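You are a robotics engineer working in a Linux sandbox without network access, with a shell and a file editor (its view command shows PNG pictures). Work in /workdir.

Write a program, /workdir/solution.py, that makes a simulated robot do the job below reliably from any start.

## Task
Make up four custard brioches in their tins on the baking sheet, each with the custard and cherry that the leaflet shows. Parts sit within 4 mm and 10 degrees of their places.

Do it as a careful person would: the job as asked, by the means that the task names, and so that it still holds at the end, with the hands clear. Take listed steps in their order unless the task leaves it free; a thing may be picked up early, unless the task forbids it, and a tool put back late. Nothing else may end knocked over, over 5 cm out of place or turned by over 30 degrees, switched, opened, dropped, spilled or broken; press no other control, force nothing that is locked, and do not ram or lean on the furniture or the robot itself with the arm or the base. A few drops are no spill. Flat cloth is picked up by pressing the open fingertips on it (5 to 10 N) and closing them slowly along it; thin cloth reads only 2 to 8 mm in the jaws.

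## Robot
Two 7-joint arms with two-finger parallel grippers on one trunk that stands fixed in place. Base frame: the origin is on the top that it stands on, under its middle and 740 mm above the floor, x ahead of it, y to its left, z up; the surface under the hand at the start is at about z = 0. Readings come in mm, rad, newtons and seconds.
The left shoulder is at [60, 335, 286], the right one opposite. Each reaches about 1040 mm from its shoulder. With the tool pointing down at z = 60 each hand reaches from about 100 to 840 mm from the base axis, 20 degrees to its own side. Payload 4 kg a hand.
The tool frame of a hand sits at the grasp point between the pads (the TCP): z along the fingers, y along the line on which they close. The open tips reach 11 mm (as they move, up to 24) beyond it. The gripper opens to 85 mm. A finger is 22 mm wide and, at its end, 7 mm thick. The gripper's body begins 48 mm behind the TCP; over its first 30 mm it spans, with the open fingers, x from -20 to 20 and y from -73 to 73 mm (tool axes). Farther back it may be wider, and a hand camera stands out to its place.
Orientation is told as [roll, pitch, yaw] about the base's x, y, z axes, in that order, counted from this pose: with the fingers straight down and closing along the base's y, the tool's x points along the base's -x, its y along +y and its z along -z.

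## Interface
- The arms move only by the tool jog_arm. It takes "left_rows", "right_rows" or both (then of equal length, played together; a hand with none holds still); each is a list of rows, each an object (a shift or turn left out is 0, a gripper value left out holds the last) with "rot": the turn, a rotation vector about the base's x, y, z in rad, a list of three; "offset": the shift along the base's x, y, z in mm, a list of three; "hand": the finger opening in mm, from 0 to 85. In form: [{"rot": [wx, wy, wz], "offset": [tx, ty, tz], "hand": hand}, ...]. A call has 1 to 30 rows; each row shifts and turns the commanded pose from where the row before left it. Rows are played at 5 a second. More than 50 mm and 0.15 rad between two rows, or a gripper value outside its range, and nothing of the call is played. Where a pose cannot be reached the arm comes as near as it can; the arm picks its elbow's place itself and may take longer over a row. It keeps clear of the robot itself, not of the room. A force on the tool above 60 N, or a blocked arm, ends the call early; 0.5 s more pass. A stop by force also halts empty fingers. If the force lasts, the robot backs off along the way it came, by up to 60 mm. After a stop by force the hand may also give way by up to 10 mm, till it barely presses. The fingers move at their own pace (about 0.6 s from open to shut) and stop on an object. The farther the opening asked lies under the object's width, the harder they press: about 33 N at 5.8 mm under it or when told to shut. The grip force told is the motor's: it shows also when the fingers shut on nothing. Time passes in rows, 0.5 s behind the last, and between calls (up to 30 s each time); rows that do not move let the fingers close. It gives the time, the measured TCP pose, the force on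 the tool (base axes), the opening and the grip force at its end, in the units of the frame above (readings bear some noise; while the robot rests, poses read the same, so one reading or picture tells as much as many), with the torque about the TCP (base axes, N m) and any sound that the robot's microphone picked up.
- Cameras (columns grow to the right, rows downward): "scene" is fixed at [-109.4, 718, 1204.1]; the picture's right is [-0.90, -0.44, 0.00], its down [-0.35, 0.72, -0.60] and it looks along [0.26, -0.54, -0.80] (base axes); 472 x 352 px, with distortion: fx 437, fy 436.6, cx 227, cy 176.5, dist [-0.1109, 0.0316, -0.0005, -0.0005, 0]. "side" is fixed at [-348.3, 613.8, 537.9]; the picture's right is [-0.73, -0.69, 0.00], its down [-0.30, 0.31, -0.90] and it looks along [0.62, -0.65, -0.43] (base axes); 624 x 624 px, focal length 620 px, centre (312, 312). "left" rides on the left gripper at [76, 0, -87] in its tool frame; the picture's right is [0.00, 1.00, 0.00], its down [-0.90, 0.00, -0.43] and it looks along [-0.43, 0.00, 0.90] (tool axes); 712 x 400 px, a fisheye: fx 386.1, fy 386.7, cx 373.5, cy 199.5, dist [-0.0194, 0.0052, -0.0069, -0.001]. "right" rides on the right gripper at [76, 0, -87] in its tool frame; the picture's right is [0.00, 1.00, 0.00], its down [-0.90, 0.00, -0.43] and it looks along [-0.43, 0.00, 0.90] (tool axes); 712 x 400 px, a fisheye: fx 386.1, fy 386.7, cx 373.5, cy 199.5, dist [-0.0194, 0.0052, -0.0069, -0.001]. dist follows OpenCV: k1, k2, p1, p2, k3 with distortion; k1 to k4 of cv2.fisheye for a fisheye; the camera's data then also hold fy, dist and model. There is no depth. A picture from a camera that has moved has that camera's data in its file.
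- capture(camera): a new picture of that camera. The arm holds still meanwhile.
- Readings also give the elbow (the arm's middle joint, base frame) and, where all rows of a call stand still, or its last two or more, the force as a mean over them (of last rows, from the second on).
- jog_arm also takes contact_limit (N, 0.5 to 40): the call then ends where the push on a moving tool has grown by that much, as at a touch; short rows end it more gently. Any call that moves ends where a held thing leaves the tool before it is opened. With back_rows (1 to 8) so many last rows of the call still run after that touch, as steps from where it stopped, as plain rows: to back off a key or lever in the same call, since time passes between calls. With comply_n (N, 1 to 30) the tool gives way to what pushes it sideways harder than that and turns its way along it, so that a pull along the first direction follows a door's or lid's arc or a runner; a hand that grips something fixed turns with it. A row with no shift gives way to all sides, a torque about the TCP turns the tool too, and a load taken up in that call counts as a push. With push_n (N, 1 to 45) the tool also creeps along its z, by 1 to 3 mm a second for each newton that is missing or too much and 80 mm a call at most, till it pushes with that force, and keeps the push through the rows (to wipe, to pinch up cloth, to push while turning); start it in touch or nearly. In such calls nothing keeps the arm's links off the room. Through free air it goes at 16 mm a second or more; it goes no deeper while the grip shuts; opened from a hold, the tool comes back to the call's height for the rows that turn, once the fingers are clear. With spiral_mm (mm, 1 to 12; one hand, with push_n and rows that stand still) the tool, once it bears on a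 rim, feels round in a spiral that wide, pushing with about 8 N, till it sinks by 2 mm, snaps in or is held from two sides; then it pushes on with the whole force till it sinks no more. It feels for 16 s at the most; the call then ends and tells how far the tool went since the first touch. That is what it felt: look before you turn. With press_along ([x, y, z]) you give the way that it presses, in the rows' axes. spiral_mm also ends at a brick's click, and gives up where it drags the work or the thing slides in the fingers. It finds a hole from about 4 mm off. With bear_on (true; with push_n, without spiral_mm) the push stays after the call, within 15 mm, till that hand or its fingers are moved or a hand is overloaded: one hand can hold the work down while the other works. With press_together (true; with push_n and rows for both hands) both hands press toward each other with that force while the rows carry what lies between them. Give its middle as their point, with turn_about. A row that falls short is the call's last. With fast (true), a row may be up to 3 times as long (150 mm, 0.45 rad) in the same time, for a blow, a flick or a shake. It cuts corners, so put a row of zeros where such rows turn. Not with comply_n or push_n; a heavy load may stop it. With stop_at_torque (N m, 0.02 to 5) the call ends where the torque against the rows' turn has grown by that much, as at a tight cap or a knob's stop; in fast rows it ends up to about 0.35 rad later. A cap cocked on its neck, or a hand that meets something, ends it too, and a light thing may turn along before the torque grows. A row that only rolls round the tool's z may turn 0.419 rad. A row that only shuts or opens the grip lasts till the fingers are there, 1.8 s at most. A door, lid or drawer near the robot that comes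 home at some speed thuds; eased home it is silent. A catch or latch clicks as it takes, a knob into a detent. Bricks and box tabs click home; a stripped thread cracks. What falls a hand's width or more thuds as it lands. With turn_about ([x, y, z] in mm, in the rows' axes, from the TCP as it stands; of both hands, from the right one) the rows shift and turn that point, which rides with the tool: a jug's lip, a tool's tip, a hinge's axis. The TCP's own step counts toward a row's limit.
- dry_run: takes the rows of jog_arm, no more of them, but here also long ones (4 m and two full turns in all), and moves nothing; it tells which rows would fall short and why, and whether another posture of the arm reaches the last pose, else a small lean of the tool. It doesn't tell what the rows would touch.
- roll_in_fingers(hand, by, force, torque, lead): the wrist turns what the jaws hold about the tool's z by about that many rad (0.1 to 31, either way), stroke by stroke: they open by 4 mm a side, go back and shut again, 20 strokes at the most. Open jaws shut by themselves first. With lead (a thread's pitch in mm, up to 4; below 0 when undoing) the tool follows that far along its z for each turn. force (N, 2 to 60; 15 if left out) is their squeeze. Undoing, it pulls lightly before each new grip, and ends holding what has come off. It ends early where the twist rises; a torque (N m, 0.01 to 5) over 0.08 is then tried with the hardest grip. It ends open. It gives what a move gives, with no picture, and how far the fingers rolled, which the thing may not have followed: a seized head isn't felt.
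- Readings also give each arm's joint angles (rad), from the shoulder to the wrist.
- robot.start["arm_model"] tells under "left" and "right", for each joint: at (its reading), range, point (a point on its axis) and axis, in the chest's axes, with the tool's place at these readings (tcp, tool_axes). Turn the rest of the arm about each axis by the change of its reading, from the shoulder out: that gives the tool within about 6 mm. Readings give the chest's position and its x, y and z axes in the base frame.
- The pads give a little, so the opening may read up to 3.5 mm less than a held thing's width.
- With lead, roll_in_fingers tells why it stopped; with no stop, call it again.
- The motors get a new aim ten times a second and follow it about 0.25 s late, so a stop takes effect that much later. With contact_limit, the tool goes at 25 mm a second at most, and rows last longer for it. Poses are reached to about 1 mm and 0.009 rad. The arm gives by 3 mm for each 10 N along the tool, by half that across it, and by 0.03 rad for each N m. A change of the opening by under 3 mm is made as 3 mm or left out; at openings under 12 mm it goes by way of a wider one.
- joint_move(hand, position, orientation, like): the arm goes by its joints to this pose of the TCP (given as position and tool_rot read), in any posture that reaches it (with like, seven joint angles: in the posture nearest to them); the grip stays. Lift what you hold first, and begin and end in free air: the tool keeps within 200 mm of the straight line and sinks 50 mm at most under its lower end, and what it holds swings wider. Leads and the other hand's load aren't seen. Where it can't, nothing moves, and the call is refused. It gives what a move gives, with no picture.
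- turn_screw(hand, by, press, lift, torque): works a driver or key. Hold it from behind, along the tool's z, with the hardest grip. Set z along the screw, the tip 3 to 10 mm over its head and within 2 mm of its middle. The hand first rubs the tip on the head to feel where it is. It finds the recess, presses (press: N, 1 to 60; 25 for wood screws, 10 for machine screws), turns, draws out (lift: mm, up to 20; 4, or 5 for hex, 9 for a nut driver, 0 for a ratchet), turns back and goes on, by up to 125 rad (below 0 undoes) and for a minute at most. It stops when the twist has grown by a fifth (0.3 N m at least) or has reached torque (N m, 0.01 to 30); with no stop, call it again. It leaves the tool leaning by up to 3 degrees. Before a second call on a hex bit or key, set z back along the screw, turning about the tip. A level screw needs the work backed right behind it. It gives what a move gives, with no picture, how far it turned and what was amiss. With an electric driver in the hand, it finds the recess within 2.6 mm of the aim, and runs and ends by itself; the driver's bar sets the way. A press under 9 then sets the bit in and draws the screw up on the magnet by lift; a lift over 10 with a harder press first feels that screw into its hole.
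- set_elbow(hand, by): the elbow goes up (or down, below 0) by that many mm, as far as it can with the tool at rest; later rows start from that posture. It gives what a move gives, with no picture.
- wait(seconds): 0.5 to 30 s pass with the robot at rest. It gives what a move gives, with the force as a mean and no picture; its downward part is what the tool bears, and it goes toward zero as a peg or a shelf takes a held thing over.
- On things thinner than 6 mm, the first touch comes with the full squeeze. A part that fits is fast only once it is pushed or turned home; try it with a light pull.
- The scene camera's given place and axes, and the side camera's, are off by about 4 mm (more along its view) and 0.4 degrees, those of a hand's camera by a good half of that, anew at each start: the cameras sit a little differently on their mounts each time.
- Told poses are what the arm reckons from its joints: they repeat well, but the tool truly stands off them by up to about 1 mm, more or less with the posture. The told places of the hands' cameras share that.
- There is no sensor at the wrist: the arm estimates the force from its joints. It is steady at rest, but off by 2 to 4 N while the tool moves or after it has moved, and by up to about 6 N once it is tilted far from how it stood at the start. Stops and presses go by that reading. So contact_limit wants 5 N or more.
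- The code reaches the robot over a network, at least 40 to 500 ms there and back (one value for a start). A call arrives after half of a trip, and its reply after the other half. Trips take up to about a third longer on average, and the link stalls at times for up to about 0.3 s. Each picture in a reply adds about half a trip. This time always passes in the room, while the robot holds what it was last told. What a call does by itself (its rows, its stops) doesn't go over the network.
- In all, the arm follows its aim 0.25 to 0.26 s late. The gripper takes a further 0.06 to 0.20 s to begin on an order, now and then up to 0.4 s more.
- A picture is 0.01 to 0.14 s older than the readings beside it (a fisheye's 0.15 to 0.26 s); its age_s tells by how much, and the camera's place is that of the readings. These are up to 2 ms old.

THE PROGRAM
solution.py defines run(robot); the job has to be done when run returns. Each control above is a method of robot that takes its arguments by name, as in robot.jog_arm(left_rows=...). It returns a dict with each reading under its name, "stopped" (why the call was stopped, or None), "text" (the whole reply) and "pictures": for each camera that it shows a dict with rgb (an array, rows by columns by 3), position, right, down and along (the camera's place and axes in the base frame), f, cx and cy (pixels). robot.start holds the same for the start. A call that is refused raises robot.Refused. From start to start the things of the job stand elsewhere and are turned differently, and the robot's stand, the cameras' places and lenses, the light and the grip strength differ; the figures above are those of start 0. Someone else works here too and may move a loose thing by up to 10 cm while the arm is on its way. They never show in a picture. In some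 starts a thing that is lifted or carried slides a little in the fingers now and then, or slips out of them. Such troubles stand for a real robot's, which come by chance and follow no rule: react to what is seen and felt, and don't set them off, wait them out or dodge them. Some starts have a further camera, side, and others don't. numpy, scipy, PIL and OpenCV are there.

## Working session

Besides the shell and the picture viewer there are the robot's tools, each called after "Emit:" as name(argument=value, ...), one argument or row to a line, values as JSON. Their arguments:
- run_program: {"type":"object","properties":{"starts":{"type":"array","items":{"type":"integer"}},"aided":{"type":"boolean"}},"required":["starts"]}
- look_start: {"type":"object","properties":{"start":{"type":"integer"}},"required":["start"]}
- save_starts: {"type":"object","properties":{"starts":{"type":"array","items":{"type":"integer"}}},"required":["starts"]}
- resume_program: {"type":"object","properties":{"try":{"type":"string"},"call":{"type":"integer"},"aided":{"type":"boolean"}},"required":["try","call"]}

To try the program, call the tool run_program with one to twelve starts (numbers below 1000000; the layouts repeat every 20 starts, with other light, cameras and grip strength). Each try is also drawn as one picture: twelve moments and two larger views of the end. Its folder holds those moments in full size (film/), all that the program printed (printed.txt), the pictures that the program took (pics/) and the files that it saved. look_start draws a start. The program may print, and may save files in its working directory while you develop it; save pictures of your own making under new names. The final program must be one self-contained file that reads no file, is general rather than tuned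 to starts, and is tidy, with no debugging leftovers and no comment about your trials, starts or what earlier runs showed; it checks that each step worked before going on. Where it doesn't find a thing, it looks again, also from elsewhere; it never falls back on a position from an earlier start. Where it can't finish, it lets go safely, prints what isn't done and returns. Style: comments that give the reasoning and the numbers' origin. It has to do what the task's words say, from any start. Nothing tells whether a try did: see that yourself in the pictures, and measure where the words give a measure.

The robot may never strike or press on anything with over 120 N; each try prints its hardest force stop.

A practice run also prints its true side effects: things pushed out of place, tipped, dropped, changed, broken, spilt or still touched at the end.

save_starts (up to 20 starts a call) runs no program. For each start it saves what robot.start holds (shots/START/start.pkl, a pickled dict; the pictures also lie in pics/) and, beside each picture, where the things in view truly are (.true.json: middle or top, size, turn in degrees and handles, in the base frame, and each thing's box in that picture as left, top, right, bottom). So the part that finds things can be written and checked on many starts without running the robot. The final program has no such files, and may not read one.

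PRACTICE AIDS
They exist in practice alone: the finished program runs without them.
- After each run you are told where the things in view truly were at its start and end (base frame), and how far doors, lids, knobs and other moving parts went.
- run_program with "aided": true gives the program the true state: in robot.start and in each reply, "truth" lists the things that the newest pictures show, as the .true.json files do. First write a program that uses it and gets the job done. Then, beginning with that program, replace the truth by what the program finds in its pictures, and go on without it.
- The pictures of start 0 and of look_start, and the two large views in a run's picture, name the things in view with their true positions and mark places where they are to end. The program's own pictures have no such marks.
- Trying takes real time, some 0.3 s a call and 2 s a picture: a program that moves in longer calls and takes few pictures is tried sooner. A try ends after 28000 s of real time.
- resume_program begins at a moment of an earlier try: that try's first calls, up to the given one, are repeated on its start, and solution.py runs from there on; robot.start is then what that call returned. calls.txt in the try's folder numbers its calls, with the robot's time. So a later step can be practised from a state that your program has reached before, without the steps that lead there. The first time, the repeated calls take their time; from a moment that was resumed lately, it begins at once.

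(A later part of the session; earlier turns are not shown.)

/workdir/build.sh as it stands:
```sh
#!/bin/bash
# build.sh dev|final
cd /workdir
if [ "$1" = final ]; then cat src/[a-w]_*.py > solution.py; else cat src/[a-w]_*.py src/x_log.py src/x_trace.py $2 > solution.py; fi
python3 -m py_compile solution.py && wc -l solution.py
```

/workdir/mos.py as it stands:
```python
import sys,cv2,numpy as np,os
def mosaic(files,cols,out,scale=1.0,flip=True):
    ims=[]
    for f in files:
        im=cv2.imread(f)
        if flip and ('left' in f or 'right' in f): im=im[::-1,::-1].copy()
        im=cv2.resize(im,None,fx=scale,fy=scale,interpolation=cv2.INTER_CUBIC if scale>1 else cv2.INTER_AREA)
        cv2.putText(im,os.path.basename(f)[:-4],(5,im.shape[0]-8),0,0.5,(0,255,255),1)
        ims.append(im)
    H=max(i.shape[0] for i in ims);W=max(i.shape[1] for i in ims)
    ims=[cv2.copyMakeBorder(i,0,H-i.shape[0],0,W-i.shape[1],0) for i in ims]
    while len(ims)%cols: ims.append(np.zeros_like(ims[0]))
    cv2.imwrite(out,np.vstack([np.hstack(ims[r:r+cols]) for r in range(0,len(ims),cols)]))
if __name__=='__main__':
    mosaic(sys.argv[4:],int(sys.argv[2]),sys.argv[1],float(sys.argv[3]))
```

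```bash
cd /workdir; grep -v refit_sheet runs/008_start200/log.txt | sed -n '18,130p' | cut -c1-230; tail -1 runs/008_start200/log.txt
```

```text
      green cherry@[300.2, -345.5, 20.3] t0 az36 s0.93
#21 t29 advance 0
 #21 t29 take silver tin@[270.0, 356.7, 24.5] t0 az-6 s0.70 silver tin@[295.7, -50.5, 29.0] t0 az0 s0.00 True
   refresh -> silver tin@[270.7, 358.4, 24.5] t0 az-109 s0.67 [true err [0.7, 1.4, -0.5] tilt 0] lacking {}
  #27 t48 close_on silver tin@[270.7, 358.4, 24.5] t0 az-109 s0.67 right [269.91, 356.95, 47.5, 1.05, -0.15] o82 c1.1
    measure_load -> load [1.7, 0.0, 23.1] [-0.15, 0.0, -0.99] seen [1.1, 0.7, 23.7] [-0.12, 0.01, -0.99] s0.73 w57.7 f19.4 [true err [1.3, 0.7, -0.5] tilt 0]
   close_on -> w57.7 f19.0
 #33 t56 leave 0 True
   measure_load -> load [1.7, -0.3, 23.1] [-0.15, 0.02, -0.99] seen [1.2, 0.4, 23.7] [-0.12, 0.02, -0.99] s0.77 w57.7 f18.8 [true err [1.1, 1.4, 0.1] tilt 0]
  #38 t59 set_down right [293.93, -51.58, 52.59, 1.05, -0.15] o82 c0.2
   set_down -> miss [0.07, 0.18, 0.91, 0.0, -0.0]
   check_top -> True silver tin n1 off [-0.4, 0.2] s0.70 tilt 2.0 s0.75 [true err [-0.3, 1.1, 0.0] tilt 0]
#45 t68 advance 1
 #45 t68 take silver tin@[165.6, 40.0, 18.8] t23 az179 s0.75 silver tin@[395.0, -150.2, 29.0] t0 az0 s0.00 True
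  #45 t68 examine silver tin@[165.6, 40.0, 18.8] t23 az179 s0.75
    refresh -> silver tin@[164.6, 41.3, 18.9] t24 az-178 s0.76 [true err [-0.4, 1.3, -0.1] tilt 26] lacking {}
   examine -> silver tin@[164.6, 41.2, 19.1] t25 az-179 s0.76 [true err [-0.4, 1.2, 0.1] tilt 26]
   refresh -> silver tin@[165.3, 40.4, 19.1] t26 az179 s0.71 [true err [0.3, 0.4, 0.1] tilt 26] lacking {}
  #59 t79 close_on silver tin@[165.3, 40.4, 19.1] t26 az179 s0.71 right [161.17, 40.44, 37.91, -0.02, 0.15] o82 c1.5
    measure_load -> load [-6.8, 0.0, 18.2] [0.57, 0.0, -0.82] seen [-6.4, -0.2, 18.3] [0.6, 0.01, -0.8] s0.77 w57.1 f17.4 [true err [0.3, 0.3, 0.1] tilt 26]
   close_on -> w57.1 f17.9
 #64 t86 leave 1 False
   measure_load -> load [-7.1, 0.0, 18.9] [0.58, -0.0, -0.82] seen [-6.6, -0.2, 19.0] [0.6, 0.01, -0.8] s0.78 w57.1 f17.8 [true err [0.9, -0.4, -0.4] tilt 12]
   refresh ->  lacking {}
   measure_load -> load [-7.4, -0.2, 18.9] [0.58, -0.0, -0.82] seen [-7.0, -0.4, 19.1] [0.61, 0.01, -0.8] s0.78 w57.1 f18.1 [true err [1.0, -0.2, 0.1] tilt 11]
   refresh ->  lacking {}
   measure_load -> load [-7.1, 0.0, 18.7] [0.58, 0.0, -0.82] seen [-6.7, -0.1, 18.9] [0.6, 0.01, -0.8] s0.78 w57.1 f18.2 [true err [0.2, -0.1, -0.4] tilt 11]
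   refresh ->  lacking {}
  #77 t92 set_down right [402.13, 108.2, 48.2, -0.52, 0.42] o82 c1.2
   set_down -> miss [-0.33, 0.3, -0.5, -0.0, 0.0]
#83 t102 advance 1
 #83 t102 take silver tin@[401.2, 108.8, 24.5] t0 az0 s0.71 silver tin@[395.0, -150.2, 29.0] t0 az0 s0.00 True
   refresh -> silver tin@[403.1, 108.0, 24.5] t0 az-178 s0.67 [true err [0.1, -0.0, -0.5] tilt 0] lacking {}
  #88 t105 close_on silver tin@[403.1, 108.0, 24.5] t0 az-178 s0.67 right [403.14, 107.98, 47.62, 0.0, 0.0] o82 c0.2
    measure_load -> load [-0.1, 0.0, 23.7] [0.01, -0.0, -1.0] seen [-0.8, -0.2, 24.0] [0.02, 0.0, -1.0] s0.74 w57.1 f18.5 [true err [0.1, -0.1, -0.5] tilt 0]
   close_on -> w57.1 f18.7
 #94 t113 leave 1 True
   measure_load -> load [-0.8, 0.5, 24.2] [0.01, 0.01, -1.0] seen [-1.5, 0.2, 24.5] [0.02, 0.01, -1.0] s0.65 w57.1 f17.7 [true err [0.7, -0.1, -0.6] tilt 0]
  #99 t116 set_down right [393.76, -150.37, 53.69, -0.01, 0.01] o82 c0.0
   set_down -> miss [0.74, 0.47, 0.01, -0.0, -0.0]
   check_top -> True silver tin n1 off [-0.0, -0.4] s0.66 tilt 1.5 s0.67 [true err [0.4, -0.3, 0.0] tilt 0]
#106 t124 advance 2
 #106 t124 take black tin@[505.7, 179.4, 24.5] t0 az-152 s0.66 black tin@[395.3, -49.9, 29.0] t0 az0 s0.00 True
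   refresh -> black tin@[507.0, 180.8, 24.5] t0 az-164 s0.66 [true err [2.0, 0.8, -0.5] tilt 0] lacking {}
  #111 t130 close_on black tin@[507.0, 180.8, 24.5] t0 az-164 s0.66 right [505.58, 179.96, 47.5, 0.52, -0.15] o82 c0.5
    measure_load -> load [1.6, 0.0, 23.3] [-0.15, -0.01, -0.99] seen [1.5, 0.3, 24.8] [-0.12, 0.01, -0.99] s0.66 w57.1 f18.4 [true err [1.2, 0.5, -0.5] tilt 0]
   close_on -> w57.1 f18.7
 #117 t137 leave 2 True
   measure_load -> load [1.2, 0.2, 23.6] [-0.14, -0.04, -0.99] seen [1.1, 0.6, 25.0] [-0.11, -0.02, -0.99] s0.63 w57.1 f18.4 [true err [1.4, 0.4, 0.5] tilt 1]
  #122 t140 set_down right [394.25, -50.31, 53.02, 0.52, -0.14] o82 c0.1
   set_down -> miss [-0.65, 0.41, -0.52, -0.0, -0.0]
   check_top -> True black tin n1 off [-2.4, -0.4] s0.62 tilt 2.9 s0.63 [true err [-0.5, 0.6, -0.0] tilt 0]
#127 t146 advance 3
 #127 t146 take black tin@[385.6, 244.4, 24.5] t0 az152 s0.77 black tin@[295.4, -148.5, 29.0] t0 az0 s0.00 True
  #127 t146 park
   refresh -> black tin@[385.7, 245.0, 24.5] t0 az-169 s0.69 [true err [0.7, -0.0, -0.5] tilt 0] lacking {}
  #133 t156 close_on black tin@[385.7, 245.0, 24.5] t0 az-169 s0.69 left [385.66, 244.97, 47.62, 0.0, 0.0] o82 c0.2
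    measure_load -> load [-0.2, 0.0, 23.4] [0.0, 0.0, -1.0] seen [-1.4, -0.3, 25.1] [0.05, 0.02, -1.0] s0.72 w57.7 f18.7 [true err [0.7, 0.7, -0.5] tilt 0]
   close_on -> w57.7 f18.3
 #139 t164 leave 3 True
   measure_load -> load [0.6, 0.5, 23.1] [-0.01, -0.01, -1.0] seen [-0.6, 0.2, 24.8] [0.04, 0.0, -1.0] s0.74 w57.7 f18.4 [true err [0.3, 0.8, -0.2] tilt 0]
  #144 t168 set_down left [296.44, -151.46, 52.58, 0.0, -0.01] o82 c0.0
   set_down -> miss [0.06, -0.44, 0.42, 0.01, 0.0]
   check_top -> True black tin n1 off [0.0, -0.6] s0.56 tilt 3.7 s0.63 [true err [0.1, 0.5, -0.0] tilt 0]
#151 t176 advance 0
 #151 t176 take dough ball@[185.6, 146.2, 32.0] t0 az-162 s0.85 dough ball@[295.8, -50.9, 38.5] t0 az0 s0.00 True
  #151 t176 park
   refresh -> dough ball@[185.0, 146.8, 32.0] t0 az100 s0.83 [true err [0.0, -0.2, -0.0] tilt 0] lacking {}
  #158 t192 close_on dough ball@[185.0, 146.8, 32.0] t0 az100 s0.83 right [185.01, 146.84, 57.27, 0.52, 0.0] o74 c0.3
   #162 jog_arm STOP stopped in row 2 (right hand): the held thing left the tool; the commanded pose is now the measured one []
    measure_load -> load [-0.1, 0.0, 26.7] [0.0, -0.0, -1.0] seen [-0.7, -1.4, 27.5] [0.03, -0.02, -1.0] s0.46 w38.3 f1.2 [true err [0.1, -0.4, -0.0] tilt 0]
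   close_on -> w44.4 f2.1
 #164 t199 leave 0 True
   measure_load -> load [-0.9, 1.7, 26.2] [-0.02, 0.01, -1.0] seen [-1.5, 0.3, 27.0] [0.01, -0.01, -1.0] s0.51 w44.4 f2.2 [true err [-0.3, 1.7, -0.5] tilt 1]
   check_top -> True silver tin n1 off [-0.5, -0.7] s0.73 tilt 1.9 s0.75 [true err [-0.1, 1.1, 0.0] tilt 0]
  #169 t201 set_down right [295.16, -51.32, 65.18, 0.52, -0.02] o74 c0.0
   set_down -> miss [-0.36, -0.28, -0.18, 0.0, -0.0]
   check_top -> False dough ball n1 off [0.4, -1.1] s0.55 tilt 0.2 s0.55 [true err [-0.1, 0.7, -0.5] tilt 0]
  !! SETBACK the dough ball doesn't sit right
#176 t210 recover 1
 #176 t210 check_sheet
   check_top -> True dough ball n3 off [0.4, -0.8] s0.60 tilt 1.1 s0.61 [true err [0.1, 0.8, -0.5] tilt 0]
   check_top -> True silver tin n3 off [-0.9, -0.3] s0.64 tilt 1.9 s0.66 [true err [0.6, -0.1, -0.0] tilt 0]
   check_top -> True black tin n3 off [-1.5, 0.1] s0.69 tilt 1.6 s0.71 [true err [0.2, 0.4, -0.0] tilt 0]
   check_top -> True black tin n3 off [0.8, -1.7] s0.76 tilt 0.1 s0.79 [true err [0.3, 0.8, -0.0] tilt 0]
   refresh -> vanilla custard@[465.7, -245.5, 23.0] t0 az169 s0.88 [true err [0.7, -0.5, 0.0] tilt 0]; red cherry@[300.5, -280.3, 20.3] t0 az-176 s0.95 [true err [0.5, -0.3, -0.7] tilt 0] lacking {}
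#185 t215 advance 1
 #185 t215 take dough ball@[276.3, -401.5, 32.0] t0 az-4 s0.84 dough ball@[395.5, -149.7, 38.5] t0 az0 s0.00 True
   refresh -> dough ball@[276.3, -401.5, 32.0] t0 az-37 s0.80 [true err [0.3, -0.5, -0.0] tilt 0]; chocolate custard@[348.9, -417.9, 23.0] t0 az67 s0.65 [true err [0.9, -0.9, -0.0] tilt 0]; red cherry@[240.6, -345.6, 20.3] t0 az-4
  #190 t223 close_on dough ball@[276.3, -401.5, 32.0] t0 az-37 s0.80 right [278.57, -402.81, 57.07, -0.52, 0.15] o74 c1.1
    measure_load -> load [-1.5, 0.0, 25.6] [0.15, -0.0, -0.99] seen [-2.2, -0.9, 27.6] [0.13, 0.0, -0.99] s0.56 w44.7 f2.9 [true err [0.3, -0.5, -0.0] tilt 0]
   close_on -> w44.7 f2.4
 #196 t231 leave 1 True
   measure_load -> load [-1.9, -0.1, 26.1] [0.16, -0.0, -0.99] seen [-2.6, -1.0, 28.2] [0.14, 0.0, -0.99] s0.57 w44.7 f2.7 [true err [1.0, -0.0, -0.3] tilt 0]
   check_top -> True silver tin n1 off [-0.7, -0.3] s0.69 tilt 0.7 s0.69 [true err [0.4, -0.8, -0.0] tilt 0]
  #201 t234 set_down right [397.12, -151.55, 66.07, -0.52, 0.16] o74 c0.2
   set_down -> miss [-0.22, -0.15, -0.47, -0.0, -0.0]
   check_top -> False dough ball n1 off [-0.8, -0.7] s0.54 tilt 0.2 s0.54 [true err [0.4, -1.2, -0.5] tilt 0]
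  !! SETBACK the dough ball doesn't sit right
#208 t242 recover 2
 #208 t242 check_sheet
   check_top -> False dough ball n3 off [0.5, -0.7] s0.55 tilt 2.9 s0.57 [true err [0.0, -0.5, -0.5] tilt 0]
   check_top -> False dough ball n3 off [0.2, -0.5] s0.54 tilt 0.7 s0.54 [true err [-0.2, -0.3, -0.5] tilt 0]
   check_top -> True silver tin n3 off [0.2, -1.0] s0.47 tilt 2.7 s0.52 [true err [0.8, -0.8, 0.0] tilt 0]
   check_top -> True dough ball n3 off [-0.9, -0.3] s0.64 tilt 1.0 s0.65 [true err [0.3, -1.3, -0.5] tilt 0]
   check_top -> True black tin n3 off [-1.3, 0.3] s0.73 tilt 0.9 s0.75 [true err [0.2, -0.8, -0.0] tilt 0]
   check_top -> True black tin n3 off [0.7, -1.7] s0.72 tilt 0.2 s0.74 [true err [-0.0, -0.4, -0.0] tilt 0]
   refresh -> vanilla custard@[465.7, -245.5, 23.0] t0 az169 s0.88 [true err [0.7, -0.5, 0.0] tilt 0]; red cherry@[300.5, -280.3, 20.3] t0 az-176 s0.95 [true err [0.5, -0.3, -0.7] tilt 0] lacking {'dough': 1}
#226 t253 advance 0
 #226 t253 take dough ball@[476.0, 274.6, 32.0] t0 az120 s0.88 dough ball@[295.6, -50.8, 38.5] t0 az0 s0.00 True
  #226 t253 park
   refresh -> dough ball@[476.1, 275.1, 32.0] t0 az149 s0.78 [true err [0.1, 0.1, -0.0] tilt 0] lacking {'dough': 1}
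  #232 t265 close_on dough ball@[476.1, 275.1, 32.0] t0 az149 s0.78 left [476.1, 275.1, 57.28, 0.0, 0.0] o74 c0.3
END calls 1022 pics 210 time 1016.0 cpu 108.47916631
```

```bash
cd /workdir && for s in 201 202 205; do echo == $s; grep -A4 "close_on.*custard" runs/008_start$s/log.txt | grep -v "^--" | grep -v leave | cut -c1-200 | sed 's/load \[.*seen//' | head -42; done; cat src/x_grip.py | head -50
```

```text
== 201
  #285 t415 close_on vanilla custard@[489.2, -65.1, 23.0] t0 az144 s0.87 right [489.22, -65.09, 47.41, 0.52, 0.0] o51 c0.3
    measure_load ->  [-1.5, -1.3, 24.9] [0.1, 0.04, -0.99] s0.79 w23.2 f2.2 [true err [0.2, 0.0, -0.0] tilt 0]
   close_on -> w23.2 f2.7
   measure_load ->  [-1.1, -1.1, 24.9] [0.09, -0.02, -1.0] s0.76 w23.2 f2.6 [true err [0.0, 0.0, -0.0] tilt 0]
  #343 t473 close_on vanilla custard@[436.6, 142.2, 23.0] t0 az140 s0.87 right [436.63, 142.23, 47.42, 0.0, 0.0] o51 c0.3
    measure_load ->  [0.7, -0.6, 25.1] [0.06, 0.03, -1.0] s0.72 w23.2 f2.7 [true err [0.6, -0.0, -0.0] tilt 0]
   close_on -> w23.2 f2.9
   measure_load ->  [0.8, -0.1, 25.3] [0.09, 0.04, -1.0] s0.78 w23.2 f2.9 [true err [0.3, 0.1, 0.0] tilt 0]
  #385 t521 close_on vanilla custard@[434.6, 97.6, 23.0] t0 az162 s0.87 right [434.62, 97.59, 47.42, 0.0, 0.0] o51 c0.3
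    measure_load ->  [-0.1, -0.1, 25.6] [0.07, -0.05, -1.0] s0.73 w23.2 f2.9 [true err [0.6, 0.4, 0.0] tilt 0]
   close_on -> w23.2 f3.2
   measure_load ->  [0.0, -0.3, 25.6] [0.09, 0.02, -1.0] s0.76 w23.2 f3.2 [true err [0.3, -0.7, 0.4] tilt 0]
  #422 t564 close_on vanilla custard@[390.0, 98.0, 23.0] t0 az151 s0.88 right [390.03, 97.99, 47.42, 0.0, 0.0] o51 c0.3
    measure_load ->  [-0.4, -0.9, 26.0] [0.12, 0.05, -0.99] s0.72 w22.3 f4.4 [true err [0.0, 0.0, 0.0] tilt 1]
   close_on -> w22.3 f3.9
   measure_load ->  [0.1, -0.2, 25.9] [0.1, 0.05, -0.99] s0.76 w22.3 f4.0 [true err [0.1, 0.3, -0.3] tilt 1]
  #460 t609 close_on vanilla custard@[389.3, 98.4, 23.0] t0 az68 s0.87 right [389.32, 98.39, 47.42, 0.0, 0.0] o51 c0.3
   #464 jog_arm STOP stopped in row 2 (right hand): the held thing left the tool; the commanded pose is now the measured one []
    measure_load ->  [-0.6, -1.0, 24.2] [0.12, 0.05, -0.99] s0.77 w22.9 f1.7 [true err [0.3, -0.2, -0.0] tilt 0]
   close_on -> w22.3 f1.3
  #500 t657 close_on vanilla custard@[391.1, 96.5, 23.0] t0 az-157 s0.70 right [391.05, 96.49, 47.41, 0.0, 0.0] o51 c0.3
    measure_load ->  [0.5, -0.3, 25.6] [0.05, 0.01, -1.0] s0.63 w21.2 f2.8 [true err [0.1, -0.3, 0.0] tilt 0]
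   close_on -> w21.2 f3.0
   measure_load ->  [0.4, -0.0, 26.1] [0.13, 0.03, -0.99] s0.70 w21.2 f3.5 [true err [0.2, -0.3, -0.2] tilt 0]
  #536 t700 close_on vanilla custard@[389.3, 97.7, 23.0] t0 az-162 s0.69 right [389.35, 97.73, 47.41, 0.0, 0.0] o51 c0.3
    measure_load ->  [0.8, -0.7, 25.4] [0.09, 0.04, -1.0] s0.79 w22.3 f0.9 [true err [0.3, 0.2, -0.0] tilt 0]
   close_on -> w22.3 f1.1
  !! SETBACK the part has slipped out of the fingers
  #591 t765 close_on vanilla custard@[321.7, -40.0, 29.2] t90 az-177 s0.71 right [322.8, -39.97, 45.85, 0.05, 0.3] o51 c11.7
   #595 jog_arm STOP stopped in row 2 (right hand): the held thing left the tool; the commanded pose is now the measured one []
   !! SETBACK the fingers didn't get hold of the vanilla custard
#596 t774 recover 1
 #597 t775 check_sheet
  #629 t824 close_on vanilla custard@[322.7, -62.6, 27.5] t0 az-7 s0.71 left [322.72, -62.59, 51.91, -0.26, 0.0] o51 c0.3
    measure_load ->  [0.2, 0.6, 24.9] [0.04, -0.05, -1.0] s0.54 w23.6 f4.7 [true err [-0.4, 0.1, 0.5] tilt 90]
   close_on -> w23.6 f4.5
   measure_load ->  [-0.4, 0.6, 25.9] [0.14, -0.05, -0.99] s0.46 w23.6 f4.6 [true err [0.0, -0.9, -0.3] tilt 90]
  #673 t884 close_on vanilla custard@[234.6, -408.0, 23.0] t0 az-170 s0.84 right [240.28, -411.31, 48.18, -0.52, 0.3] o51 c2.4
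    measure_load ->  [-2.0, 0.5, 26.9] [0.3, 0.01, -0.95] s0.67 w22.9 f4.0 [true err [-0.3, 0.2, 0.0] tilt 0]
   close_on -> w22.9 f3.7
   measure_load ->  [-3.0, -1.1, 27.2] [0.33, -0.01, -0.94] s0.55 w22.9 f3.7 [true err [-0.9, -0.8, -1.4] tilt 0]
  #707 t927 close_on vanilla custard@[430.2, -276.1, 23.0] t0 az-139 s0.88 right [430.21, -276.07, 47.42, -0.52, 0.0] o51 c0.3
== 202
  #314 t351 close_on vanilla custard@[490.7, -73.2, 23.0] t0 az105 s0.86 left [490.74, -73.23, 47.42, 0.0, 0.0] o51 c0.3
    measure_load ->  [-0.7, -0.0, 25.1] [0.12, -0.0, -0.99] s0.87 w22.8 f2.5 [true err [0.7, -0.1, 0.0] tilt 0]
   close_on -> w22.8 f2.3
   measure_load ->  [-0.1, -0.4, 25.0] [0.07, 0.02, -1.0] s0.77 w22.8 f2.4 [true err [0.0, -0.6, 0.3] tilt 0]
  #356 t387 close_on vanilla custard@[444.9, 94.1, 23.0] t0 az121 s0.87 left [444.9, 94.14, 47.42, 0.0, 0.0] o51 c0.3
   #360 jog_arm STOP stopped in row 2 (left hand): the held thing left the tool; the commanded pose is now the measured one []
    measure_load ->  [-0.5, -0.0, 24.3] [0.04, -0.0, -1.0] s0.85 w24.4 f6.0 [true err [0.9, 0.1, 0.0] tilt 0]
   close_on -> w22.8 f2.1
  #398 t425 close_on vanilla custard@[444.8, 95.0, 23.0] t0 az21 s0.87 left [444.84, 95.02, 47.42, 0.0, 0.0] o51 c0.3
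    measure_load ->  [0.3, -0.0, 24.7] [0.06, -0.01, -1.0] s0.80 w22.8 f2.1 [true err [0.8, -0.6, 0.0] tilt 0]
   close_on -> w22.8 f2.3
   measure_load ->  [0.3, -0.2, 24.7] [0.07, 0.01, -1.0] s0.78 w22.8 f2.3 [true err [0.6, -0.5, -0.1] tilt 0]
  #439 t461 close_on vanilla custard@[444.1, 93.0, 23.0] t0 az83 s0.86 left [444.06, 93.02, 47.42, 0.0, 0.0] o51 c0.3
    measure_load ->  [-0.7, 0.3, 24.8] [0.05, -0.05, -1.0] s0.80 w22.8 f2.2 [true err [0.1, -0.4, 0.0] tilt 0]
   close_on -> w22.8 f1.9
   measure_load ->  [-0.4, 0.1, 25.1] [0.06, -0.04, -1.0] s0.80 w22.8 f2.2 [true err [0.2, -0.3, -0.3] tilt 0]
  #481 t498 close_on vanilla custard@[443.6, 93.4, 23.0] t0 az149 s0.85 left [443.58, 93.41, 47.42, 0.0, 0.0] o51 c0.3
    measure_load ->  [-0.2, -0.0, 24.3] [0.08, 0.0, -1.0] s0.78 w22.8 f2.4 [true err [0.6, 0.2, -0.0] tilt 0]
   close_on -> w22.8 f2.6
   measure_load ->  [-0.0, -0.0, 24.4] [0.08, 0.02, -1.0] s0.79 w22.8 f2.7 [true err [-0.6, 0.1, -0.7] tilt 1]
  #851 t937 close_on chocolate custard@[373.2, -331.0, 23.0] t0 az-122 s0.52 right [373.17, -331.04, 47.41, 0.0, 0.0] o51 c0.3
    measure_load ->  [-0.2, -0.4, 25.3] [0.04, 0.07, -1.0] s0.28 w23.1 f2.5 [true err [1.2, 0.6, -0.0] tilt 0]
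   close_on -> w23.1 f2.2
   measure_load ->  [-0.4, -0.1, 25.9] [0.12, 0.02, -0.99] s0.65 w23.1 f2.2 [true err [0.6, 0.5, -0.0] tilt 0]
  #874 t970 close_on chocolate custard@[183.7, -304.4, 23.0] t0 az-158 s0.39 left [184.54, -301.42, 47.18, 1.31, 0.15] o51 c1.0
   #878 jog_arm STOP stopped in row 2 (left hand): the held thing left the tool; the commanded pose is now the measured one []
   !! SETBACK the fingers didn't get hold of the chocolate custard
#879 t978 recover 3
  refresh -> red cherry@[239.7, -344.7, 20.3] t0 az-61 s0.86 [true err [-0.3, 0.3, -0.7] tilt 0]; red cherry@[299.6, -279.7, 20.3] t0 az111 s0.86 [true err [-0.4, 0.3, -0.7] tilt 0]; green cherry@[299
  #979 t1102 close_on chocolate custard@[184.9, -306.6, 23.0] t0 az152 s0.50 left [184.91, -306.64, 47.41, -0.79, 0.0] o51 c1.0
    measure_load ->  [0.7, 0.4, 25.2] [0.14, -0.16, -0.98] s0.69 w23.1 f2.2 [true err [0.8, -1.7, -0.0] tilt 0]
   close_on -> w23.1 f1.8
   measure_load ->  [0.3, -0.0, 25.9] [0.15, -0.15, -0.98] s0.67 w23.1 f2.8 [true err [1.6, -1.8, -0.5] tilt 0]
  #1019 t1140 close_on chocolate custard@[353.4, 91.9, 23.0] t0 az46 s0.43 left [353.41, 91.92, 47.41, -0.52, 0.0] o51 c0.3
   #1023 jog_arm STOP stopped in row 2 (left hand): the held thing left the tool; the commanded pose is now the measured one []
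   !! SETBACK the fingers didn't get hold of the chocolate custard
#1024 t1148 recover 2
  refresh -> vanilla custard@[444.6, 94.6, 23.0] t0 az-75 s0.92 [true err [-0.4, -0.4, -0.0] tilt 0] lacking {'dough': 2, 'chocolate': 1}
== 205
  #325 t453 close_on vanilla custard@[449.5, -168.7, 23.0] t0 az43 s0.86 right [449.55, -168.69, 47.42, 0.0, 0.0] o51 c0.3
   #329 jog_arm STOP stopped in row 2 (right hand): the held thing left the tool; the commanded pose is now the measured one []
   !! SETBACK the fingers didn't get hold of the vanilla custard
#330 t460 recover 0
 #331 t461 check_sheet
  #346 t476 close_on vanilla custard@[449.6, -169.1, 23.0] t0 az-150 s0.56 right [449.58, -169.14, 47.41, 0.0, 0.0] o51 c0.3
   !! SETBACK the fingers didn't get hold of the vanilla custard
#351 t484 recover 0
 #352 t485 check_sheet
   refit_sheet -> 0.92 [327.5, -24.2] 0.2
  #367 t501 close_on vanilla custard@[240.0, -498.1, 11.0] t0 az-40 s0.81 right [242.37, -500.4, 36.92, -0.79, 0.15] o51 c1.7
   #371 jog_arm STOP stopped in row 2 (right hand): the held thing left the tool; the commanded pose is now the measured one []
   !! SETBACK the fingers didn't get hold of the vanilla custard
#372 t509 recover 0
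  refresh -> chocolate custard@[306.0, -430.4, 23.0] t0 az157 s0.52 [true err [-1.0, 0.6, -0.0] tilt 0]; vanilla custard@[240.3, -496.4, 11.0] t0 az-124 s0.61 [true err [-0.7, 1.6, -0.0] tilt 0] lacki
  #661 t714 close_on chocolate custard@[453.7, -410.0, 23.0] t0 az-93 s0.51 right [453.67, -409.97, 47.41, -0.52, 0.0] o51 c0.3
   #665 jog_arm STOP stopped in row 2 (right hand): the held thing left the tool; the commanded pose is now the measured one []
    measure_load ->  [-0.0, -0.8, 25.0] [0.08, -0.0, -1.0] s0.34 w22.4 f1.6 [true err [-0.1, 0.4, -0.0] tilt 0]
   close_on -> w22.4 f1.1
  #697 t753 close_on chocolate custard@[306.7, -430.8, 23.0] t0 az-128 s0.56 right [309.38, -432.29, 47.18, -0.52, 0.15] o51 c0.7
   #701 jog_arm STOP stopped in row 2 (right hand): the held thing left the tool; the commanded pose is now the measured one []
   !! SETBACK the fingers didn't get hold of the chocolate custard
#702 t760 recover 2
  refresh -> chocolate custard@[305.9, -431.5, 23.0] t0 az138 s0.38 [true err [-1.1, -0.5, -0.0] tilt 0]; red cherry@[224.0, -269.3, 20.3] t0 az-17 s0.87 [true err [-1.0, 0.7, -0.7] tilt 0]; green che
def run(robot):
    b=Bot(robot)
    T=list(b.truth); sheet=T[0]['centre']; sx,sy=sheet[:2]
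    things=[t for t in T[1:]]
    things.append({'name':'green candied cherry','centre':[300,sy-245,21]})
    def now(t):
        c=[u for u in b.truth if u['name']==t['name']]
        u=min(c,key=lambda u:np.linalg.norm(np.subtract(u['centre'],t['centre'])))
        return u
    b.both(PARK['left'],PARK['right'])
    A=[(-50,50),(50,-50)];B=[(50,50),(-50,-50)]
    steps=[('silver',A,[52,53],46,0),('black',B,[50,54],46,0),('dough',A+B,[47,46,45,43.5],55,0),('vanilla',A,[24,23],45,0),('chocolate',B,[22,21],45,0),('red',A,[17.5,16.5],40.5,0),('green',B,[15.5,14.5],40.5,0)]
    for key,places,ws,gz,_ in steps:
        items=[t for t in things if key in t['name'].split()]
        for t,pl,w in zip(items,places,ws):
            x,y,z=t['centre']; h='left' if y>sy else 'right'
            pitch=next(p for p in np.arange(0,0.8,0.05) if reach_ok(h,[x,y,gz,0,p]))
            op={'silver':72,'black':72,'dough':66}.get(key,42)
            back=-att(0,pitch)[:,2]
            def P(x,y,dz): return [*(np.array([x,y,z])+back*(gz-z)+[0,0,dz]),0,pitch]
            b.go(h,[[*b.pose[h][:2],160,0,0],P(x,y,110),P(x,y,45)],hand=op,settle=1); b.cap(h,'hover '+key)
            if 'size' in t:
                u=now(t)
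                if u['centre']!=t['centre']: print('MOVED',t,u); x,y,z=u['centre']; b.go(h,[P(x,y,45)])
            b.go(h,[P(x,y,0)],step=15);b.trim(h); b.cap(h,'around '+key)
            b.grip(h,w,f'grip {key} {w}')
            b.go(h,[P(x,y,20)],step=10,tag='lift')
            X,Y=sx+pl[0],sy+pl[1]
            b.go(h,[P(x,y,100),P(X,Y,100)],step=35,tag='carried',settle=1); b.cap(h,'over '+key)
            dz={'silver':2,'black':2,'dough':6,'vanilla':31,'chocolate':31,'red':49,'green':49}[key]
            b.go(h,[P(X,Y,dz+20)],step=20);b.trim(h);b.cap(h,'near '+key)
            b.go(h,[P(X,Y,dz)],step=6,tag='down');b.trim(h); b.cap(h,'down '+key)
            def near(): return [(u['name'],u['centre'],u['tilt']) for u in b.truth if np.hypot(u['centre'][0]-X,u['centre'][1]-Y)<40]
            print('  held',near())
            b.grip(h,w+10); b.go(h,[P(X,Y,dz+60)],step=20,settle=1); b.cap(h,'after '+key)
            print('  after',near())
            b.go(h,[P(X,Y,dz+100),PARK[h]])
    b.go('left',[[sx,sy,200,0,0]],settle=1);b.cap('left','end')
    b.go('left',[[sx-100,sy,110,0,-0.6]],settle=1);b.cap('left','end')
```

```bash
cd /workdir && grep -A8 "def grip" src/x_base.py; sed -n 160,166p runs/008_start200/calls.txt | cut -c1-400; grep -h -i "grip " runs/005_start10/printed.txt | cut -c1-200 | head -20; ls runs/008_start205 runs/008_start205/pics | head -30
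```

```text
    def grip(s,h,w,tag=None):
        s.r=s.robot.jog_arm(**{h+'_rows':[{'hand':float(w)},{}]})
        if s.r['stopped']: s.pose[h][:3],s.R[h]=s.meas(h)
        if tag: s.say(h,tag)
    def trim(s,h):
        for _ in range(3):
            e=s.pose[h][:3]-s.meas(h)[0]
            if np.linalg.norm(e[:2])<0.5: break
            s.r=s.robot.jog_arm(**{h+'_rows':[{'offset':[float(v) for v in e]}]})
160 194.1 s jog_arm
161 195.1 s jog_arm
162 197.0 s jog_arm
163 197.1 s capture
164 198.8 s jog_arm
165 198.9 s dry_run
166 199.0 s dry_run
grip silver 52 left [502.9, 241.8, 46.0] [-0.001, -0.002, 0.004] None 13.7 w 56.0 f 17.9 [-0.4, 0.3, 0.0] []
grip silver 53 left [353.3, 15.8, 47.0] [0.0, 0.0, 0.002] None 42.0 w 56.0 f 17.9 [-0.8, 0.7, 2.2] []
grip black 50 left [456.0, 128.9, 43.3] [0.001, 0.0, 0.002] None 68.4 w 57.2 f 18.1 [-0.3, 0.6, 2.0] []
grip black 54 left [204.8, 72.4, 46.8] [-0.002, -0.002, 0.0] None 94.0 w 57.6 f 18.0 [-0.1, 0.5, 0.1] []
grip dough 47 left [351.5, 241.4, 54.9] [0.0, -0.004, 0.0] None 119.8 w 47.6 f 0.2 [0.3, 0.4, 0.3] []
grip dough 46 left [200.4, 197.3, 55.8] [-0.003, 0.195, 0.002] None 151.1 w 46.8 f 0.4 [-0.9, -0.7, 0.8] []
grip dough 45 right [380.0, -497.0, 54.6] [0.0, 0.0, 0.0] None 179.4 w 45.6 f 0.8 [-0.9, -1.6, 3.0] []
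grip dough 43.5 right [235.9, -541.8, 55.4] [0.0, 0.002, 0.0] None 200.3 w 44.4 f 2.2 [-0.9, -0.3, 5.3] []
grip vanilla 24 right [469.2, -310.7, 44.7] [0.002, 0.002, -0.002] None 223.7 w 24.8 f 1.6 [-1.7, -1.1, 4.4] []
grip vanilla 23 right [233.9, -462.0, 45.1] [0.003, 0.148, -0.001] None 247.7 w 24.0 f 1.8 [-2.0, 0.6, 3.0] []
grip chocolate 22 right [499.6, -436.2, 45.0] [-0.002, -0.003, 0.003] None 271.3 w 23.2 f 3.5 [-2.0, -2.3, 2.3] []
grip chocolate 21 right [317.2, -478.7, 45.2] [0.0, 0.0, 0.002] None 298.3 w 22.8 f 4.9 [-1.2, -2.3, 0.7] []
grip red 17.5 right [300.8, -329.2, 39.9] [-0.002, 0.051, -0.004] None 324.0 w 18.4 f 2.0 [-1.4, -2.0, 3.5] []
grip red 16.5 right [244.2, -394.8, 39.9] [-0.002, 0.197, -0.004] None 350.0 w 18.0 f 4.4 [-0.9, -2.7, 2.7] []
grip green 15.5 right [245.0, -330.5, 39.7] [0.0, 0.249, -0.003] None 372.7 w 18.0 f 4.9 [-1.3, -0.7, 2.8] []
grip green 14.5 right [299.6, -395.1, 40.0] [0.003, 0.0, 0.0] None 396.8 w 17.6 f 7.7 [-1.6, 0.8, 1.3] []
runs/008_start205:
calls.txt
film
film.png
log.pkl
log.txt
pics
printed.txt
solution.py

runs/008_start205/pics:
000_left.json
000_left.png
000_right.json
000_right.png
000_scene.json
000_scene.png
000_side.json
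000_side.png
002_left.json
002_left.png
003_right.json
003_right.png
005_left.json
005_left.png
006_right.json
006_right.png
009_left.json
009_left.png
010_right.json
```

```bash
cd /workdir && ls runs/008_start200/pics | grep -E "^(15[0-9]|16[0-9]|17[0-9]).*png"; ls runs/008_start205/pics | grep -E "^(32[0-9]|33[0-9]|34[0-9]).*png"; python3 mos.py m0.png 2 1 $(ls runs/008_start200/pics/{15[5-9],16[0-9],17[0-5]}_*.png 2>/dev/null| head -4) $(ls runs/008_start205/pics/{32[0-9],34[3-9]}_*.png 2>/dev/null| head -2)
```

```text
154_left.png
162_left.png
167_left.png
176_left.png
321_right.png
324_right.png
328_right.png
332_right.png
335_right.png
338_right.png
341_right.png
345_right.png
```

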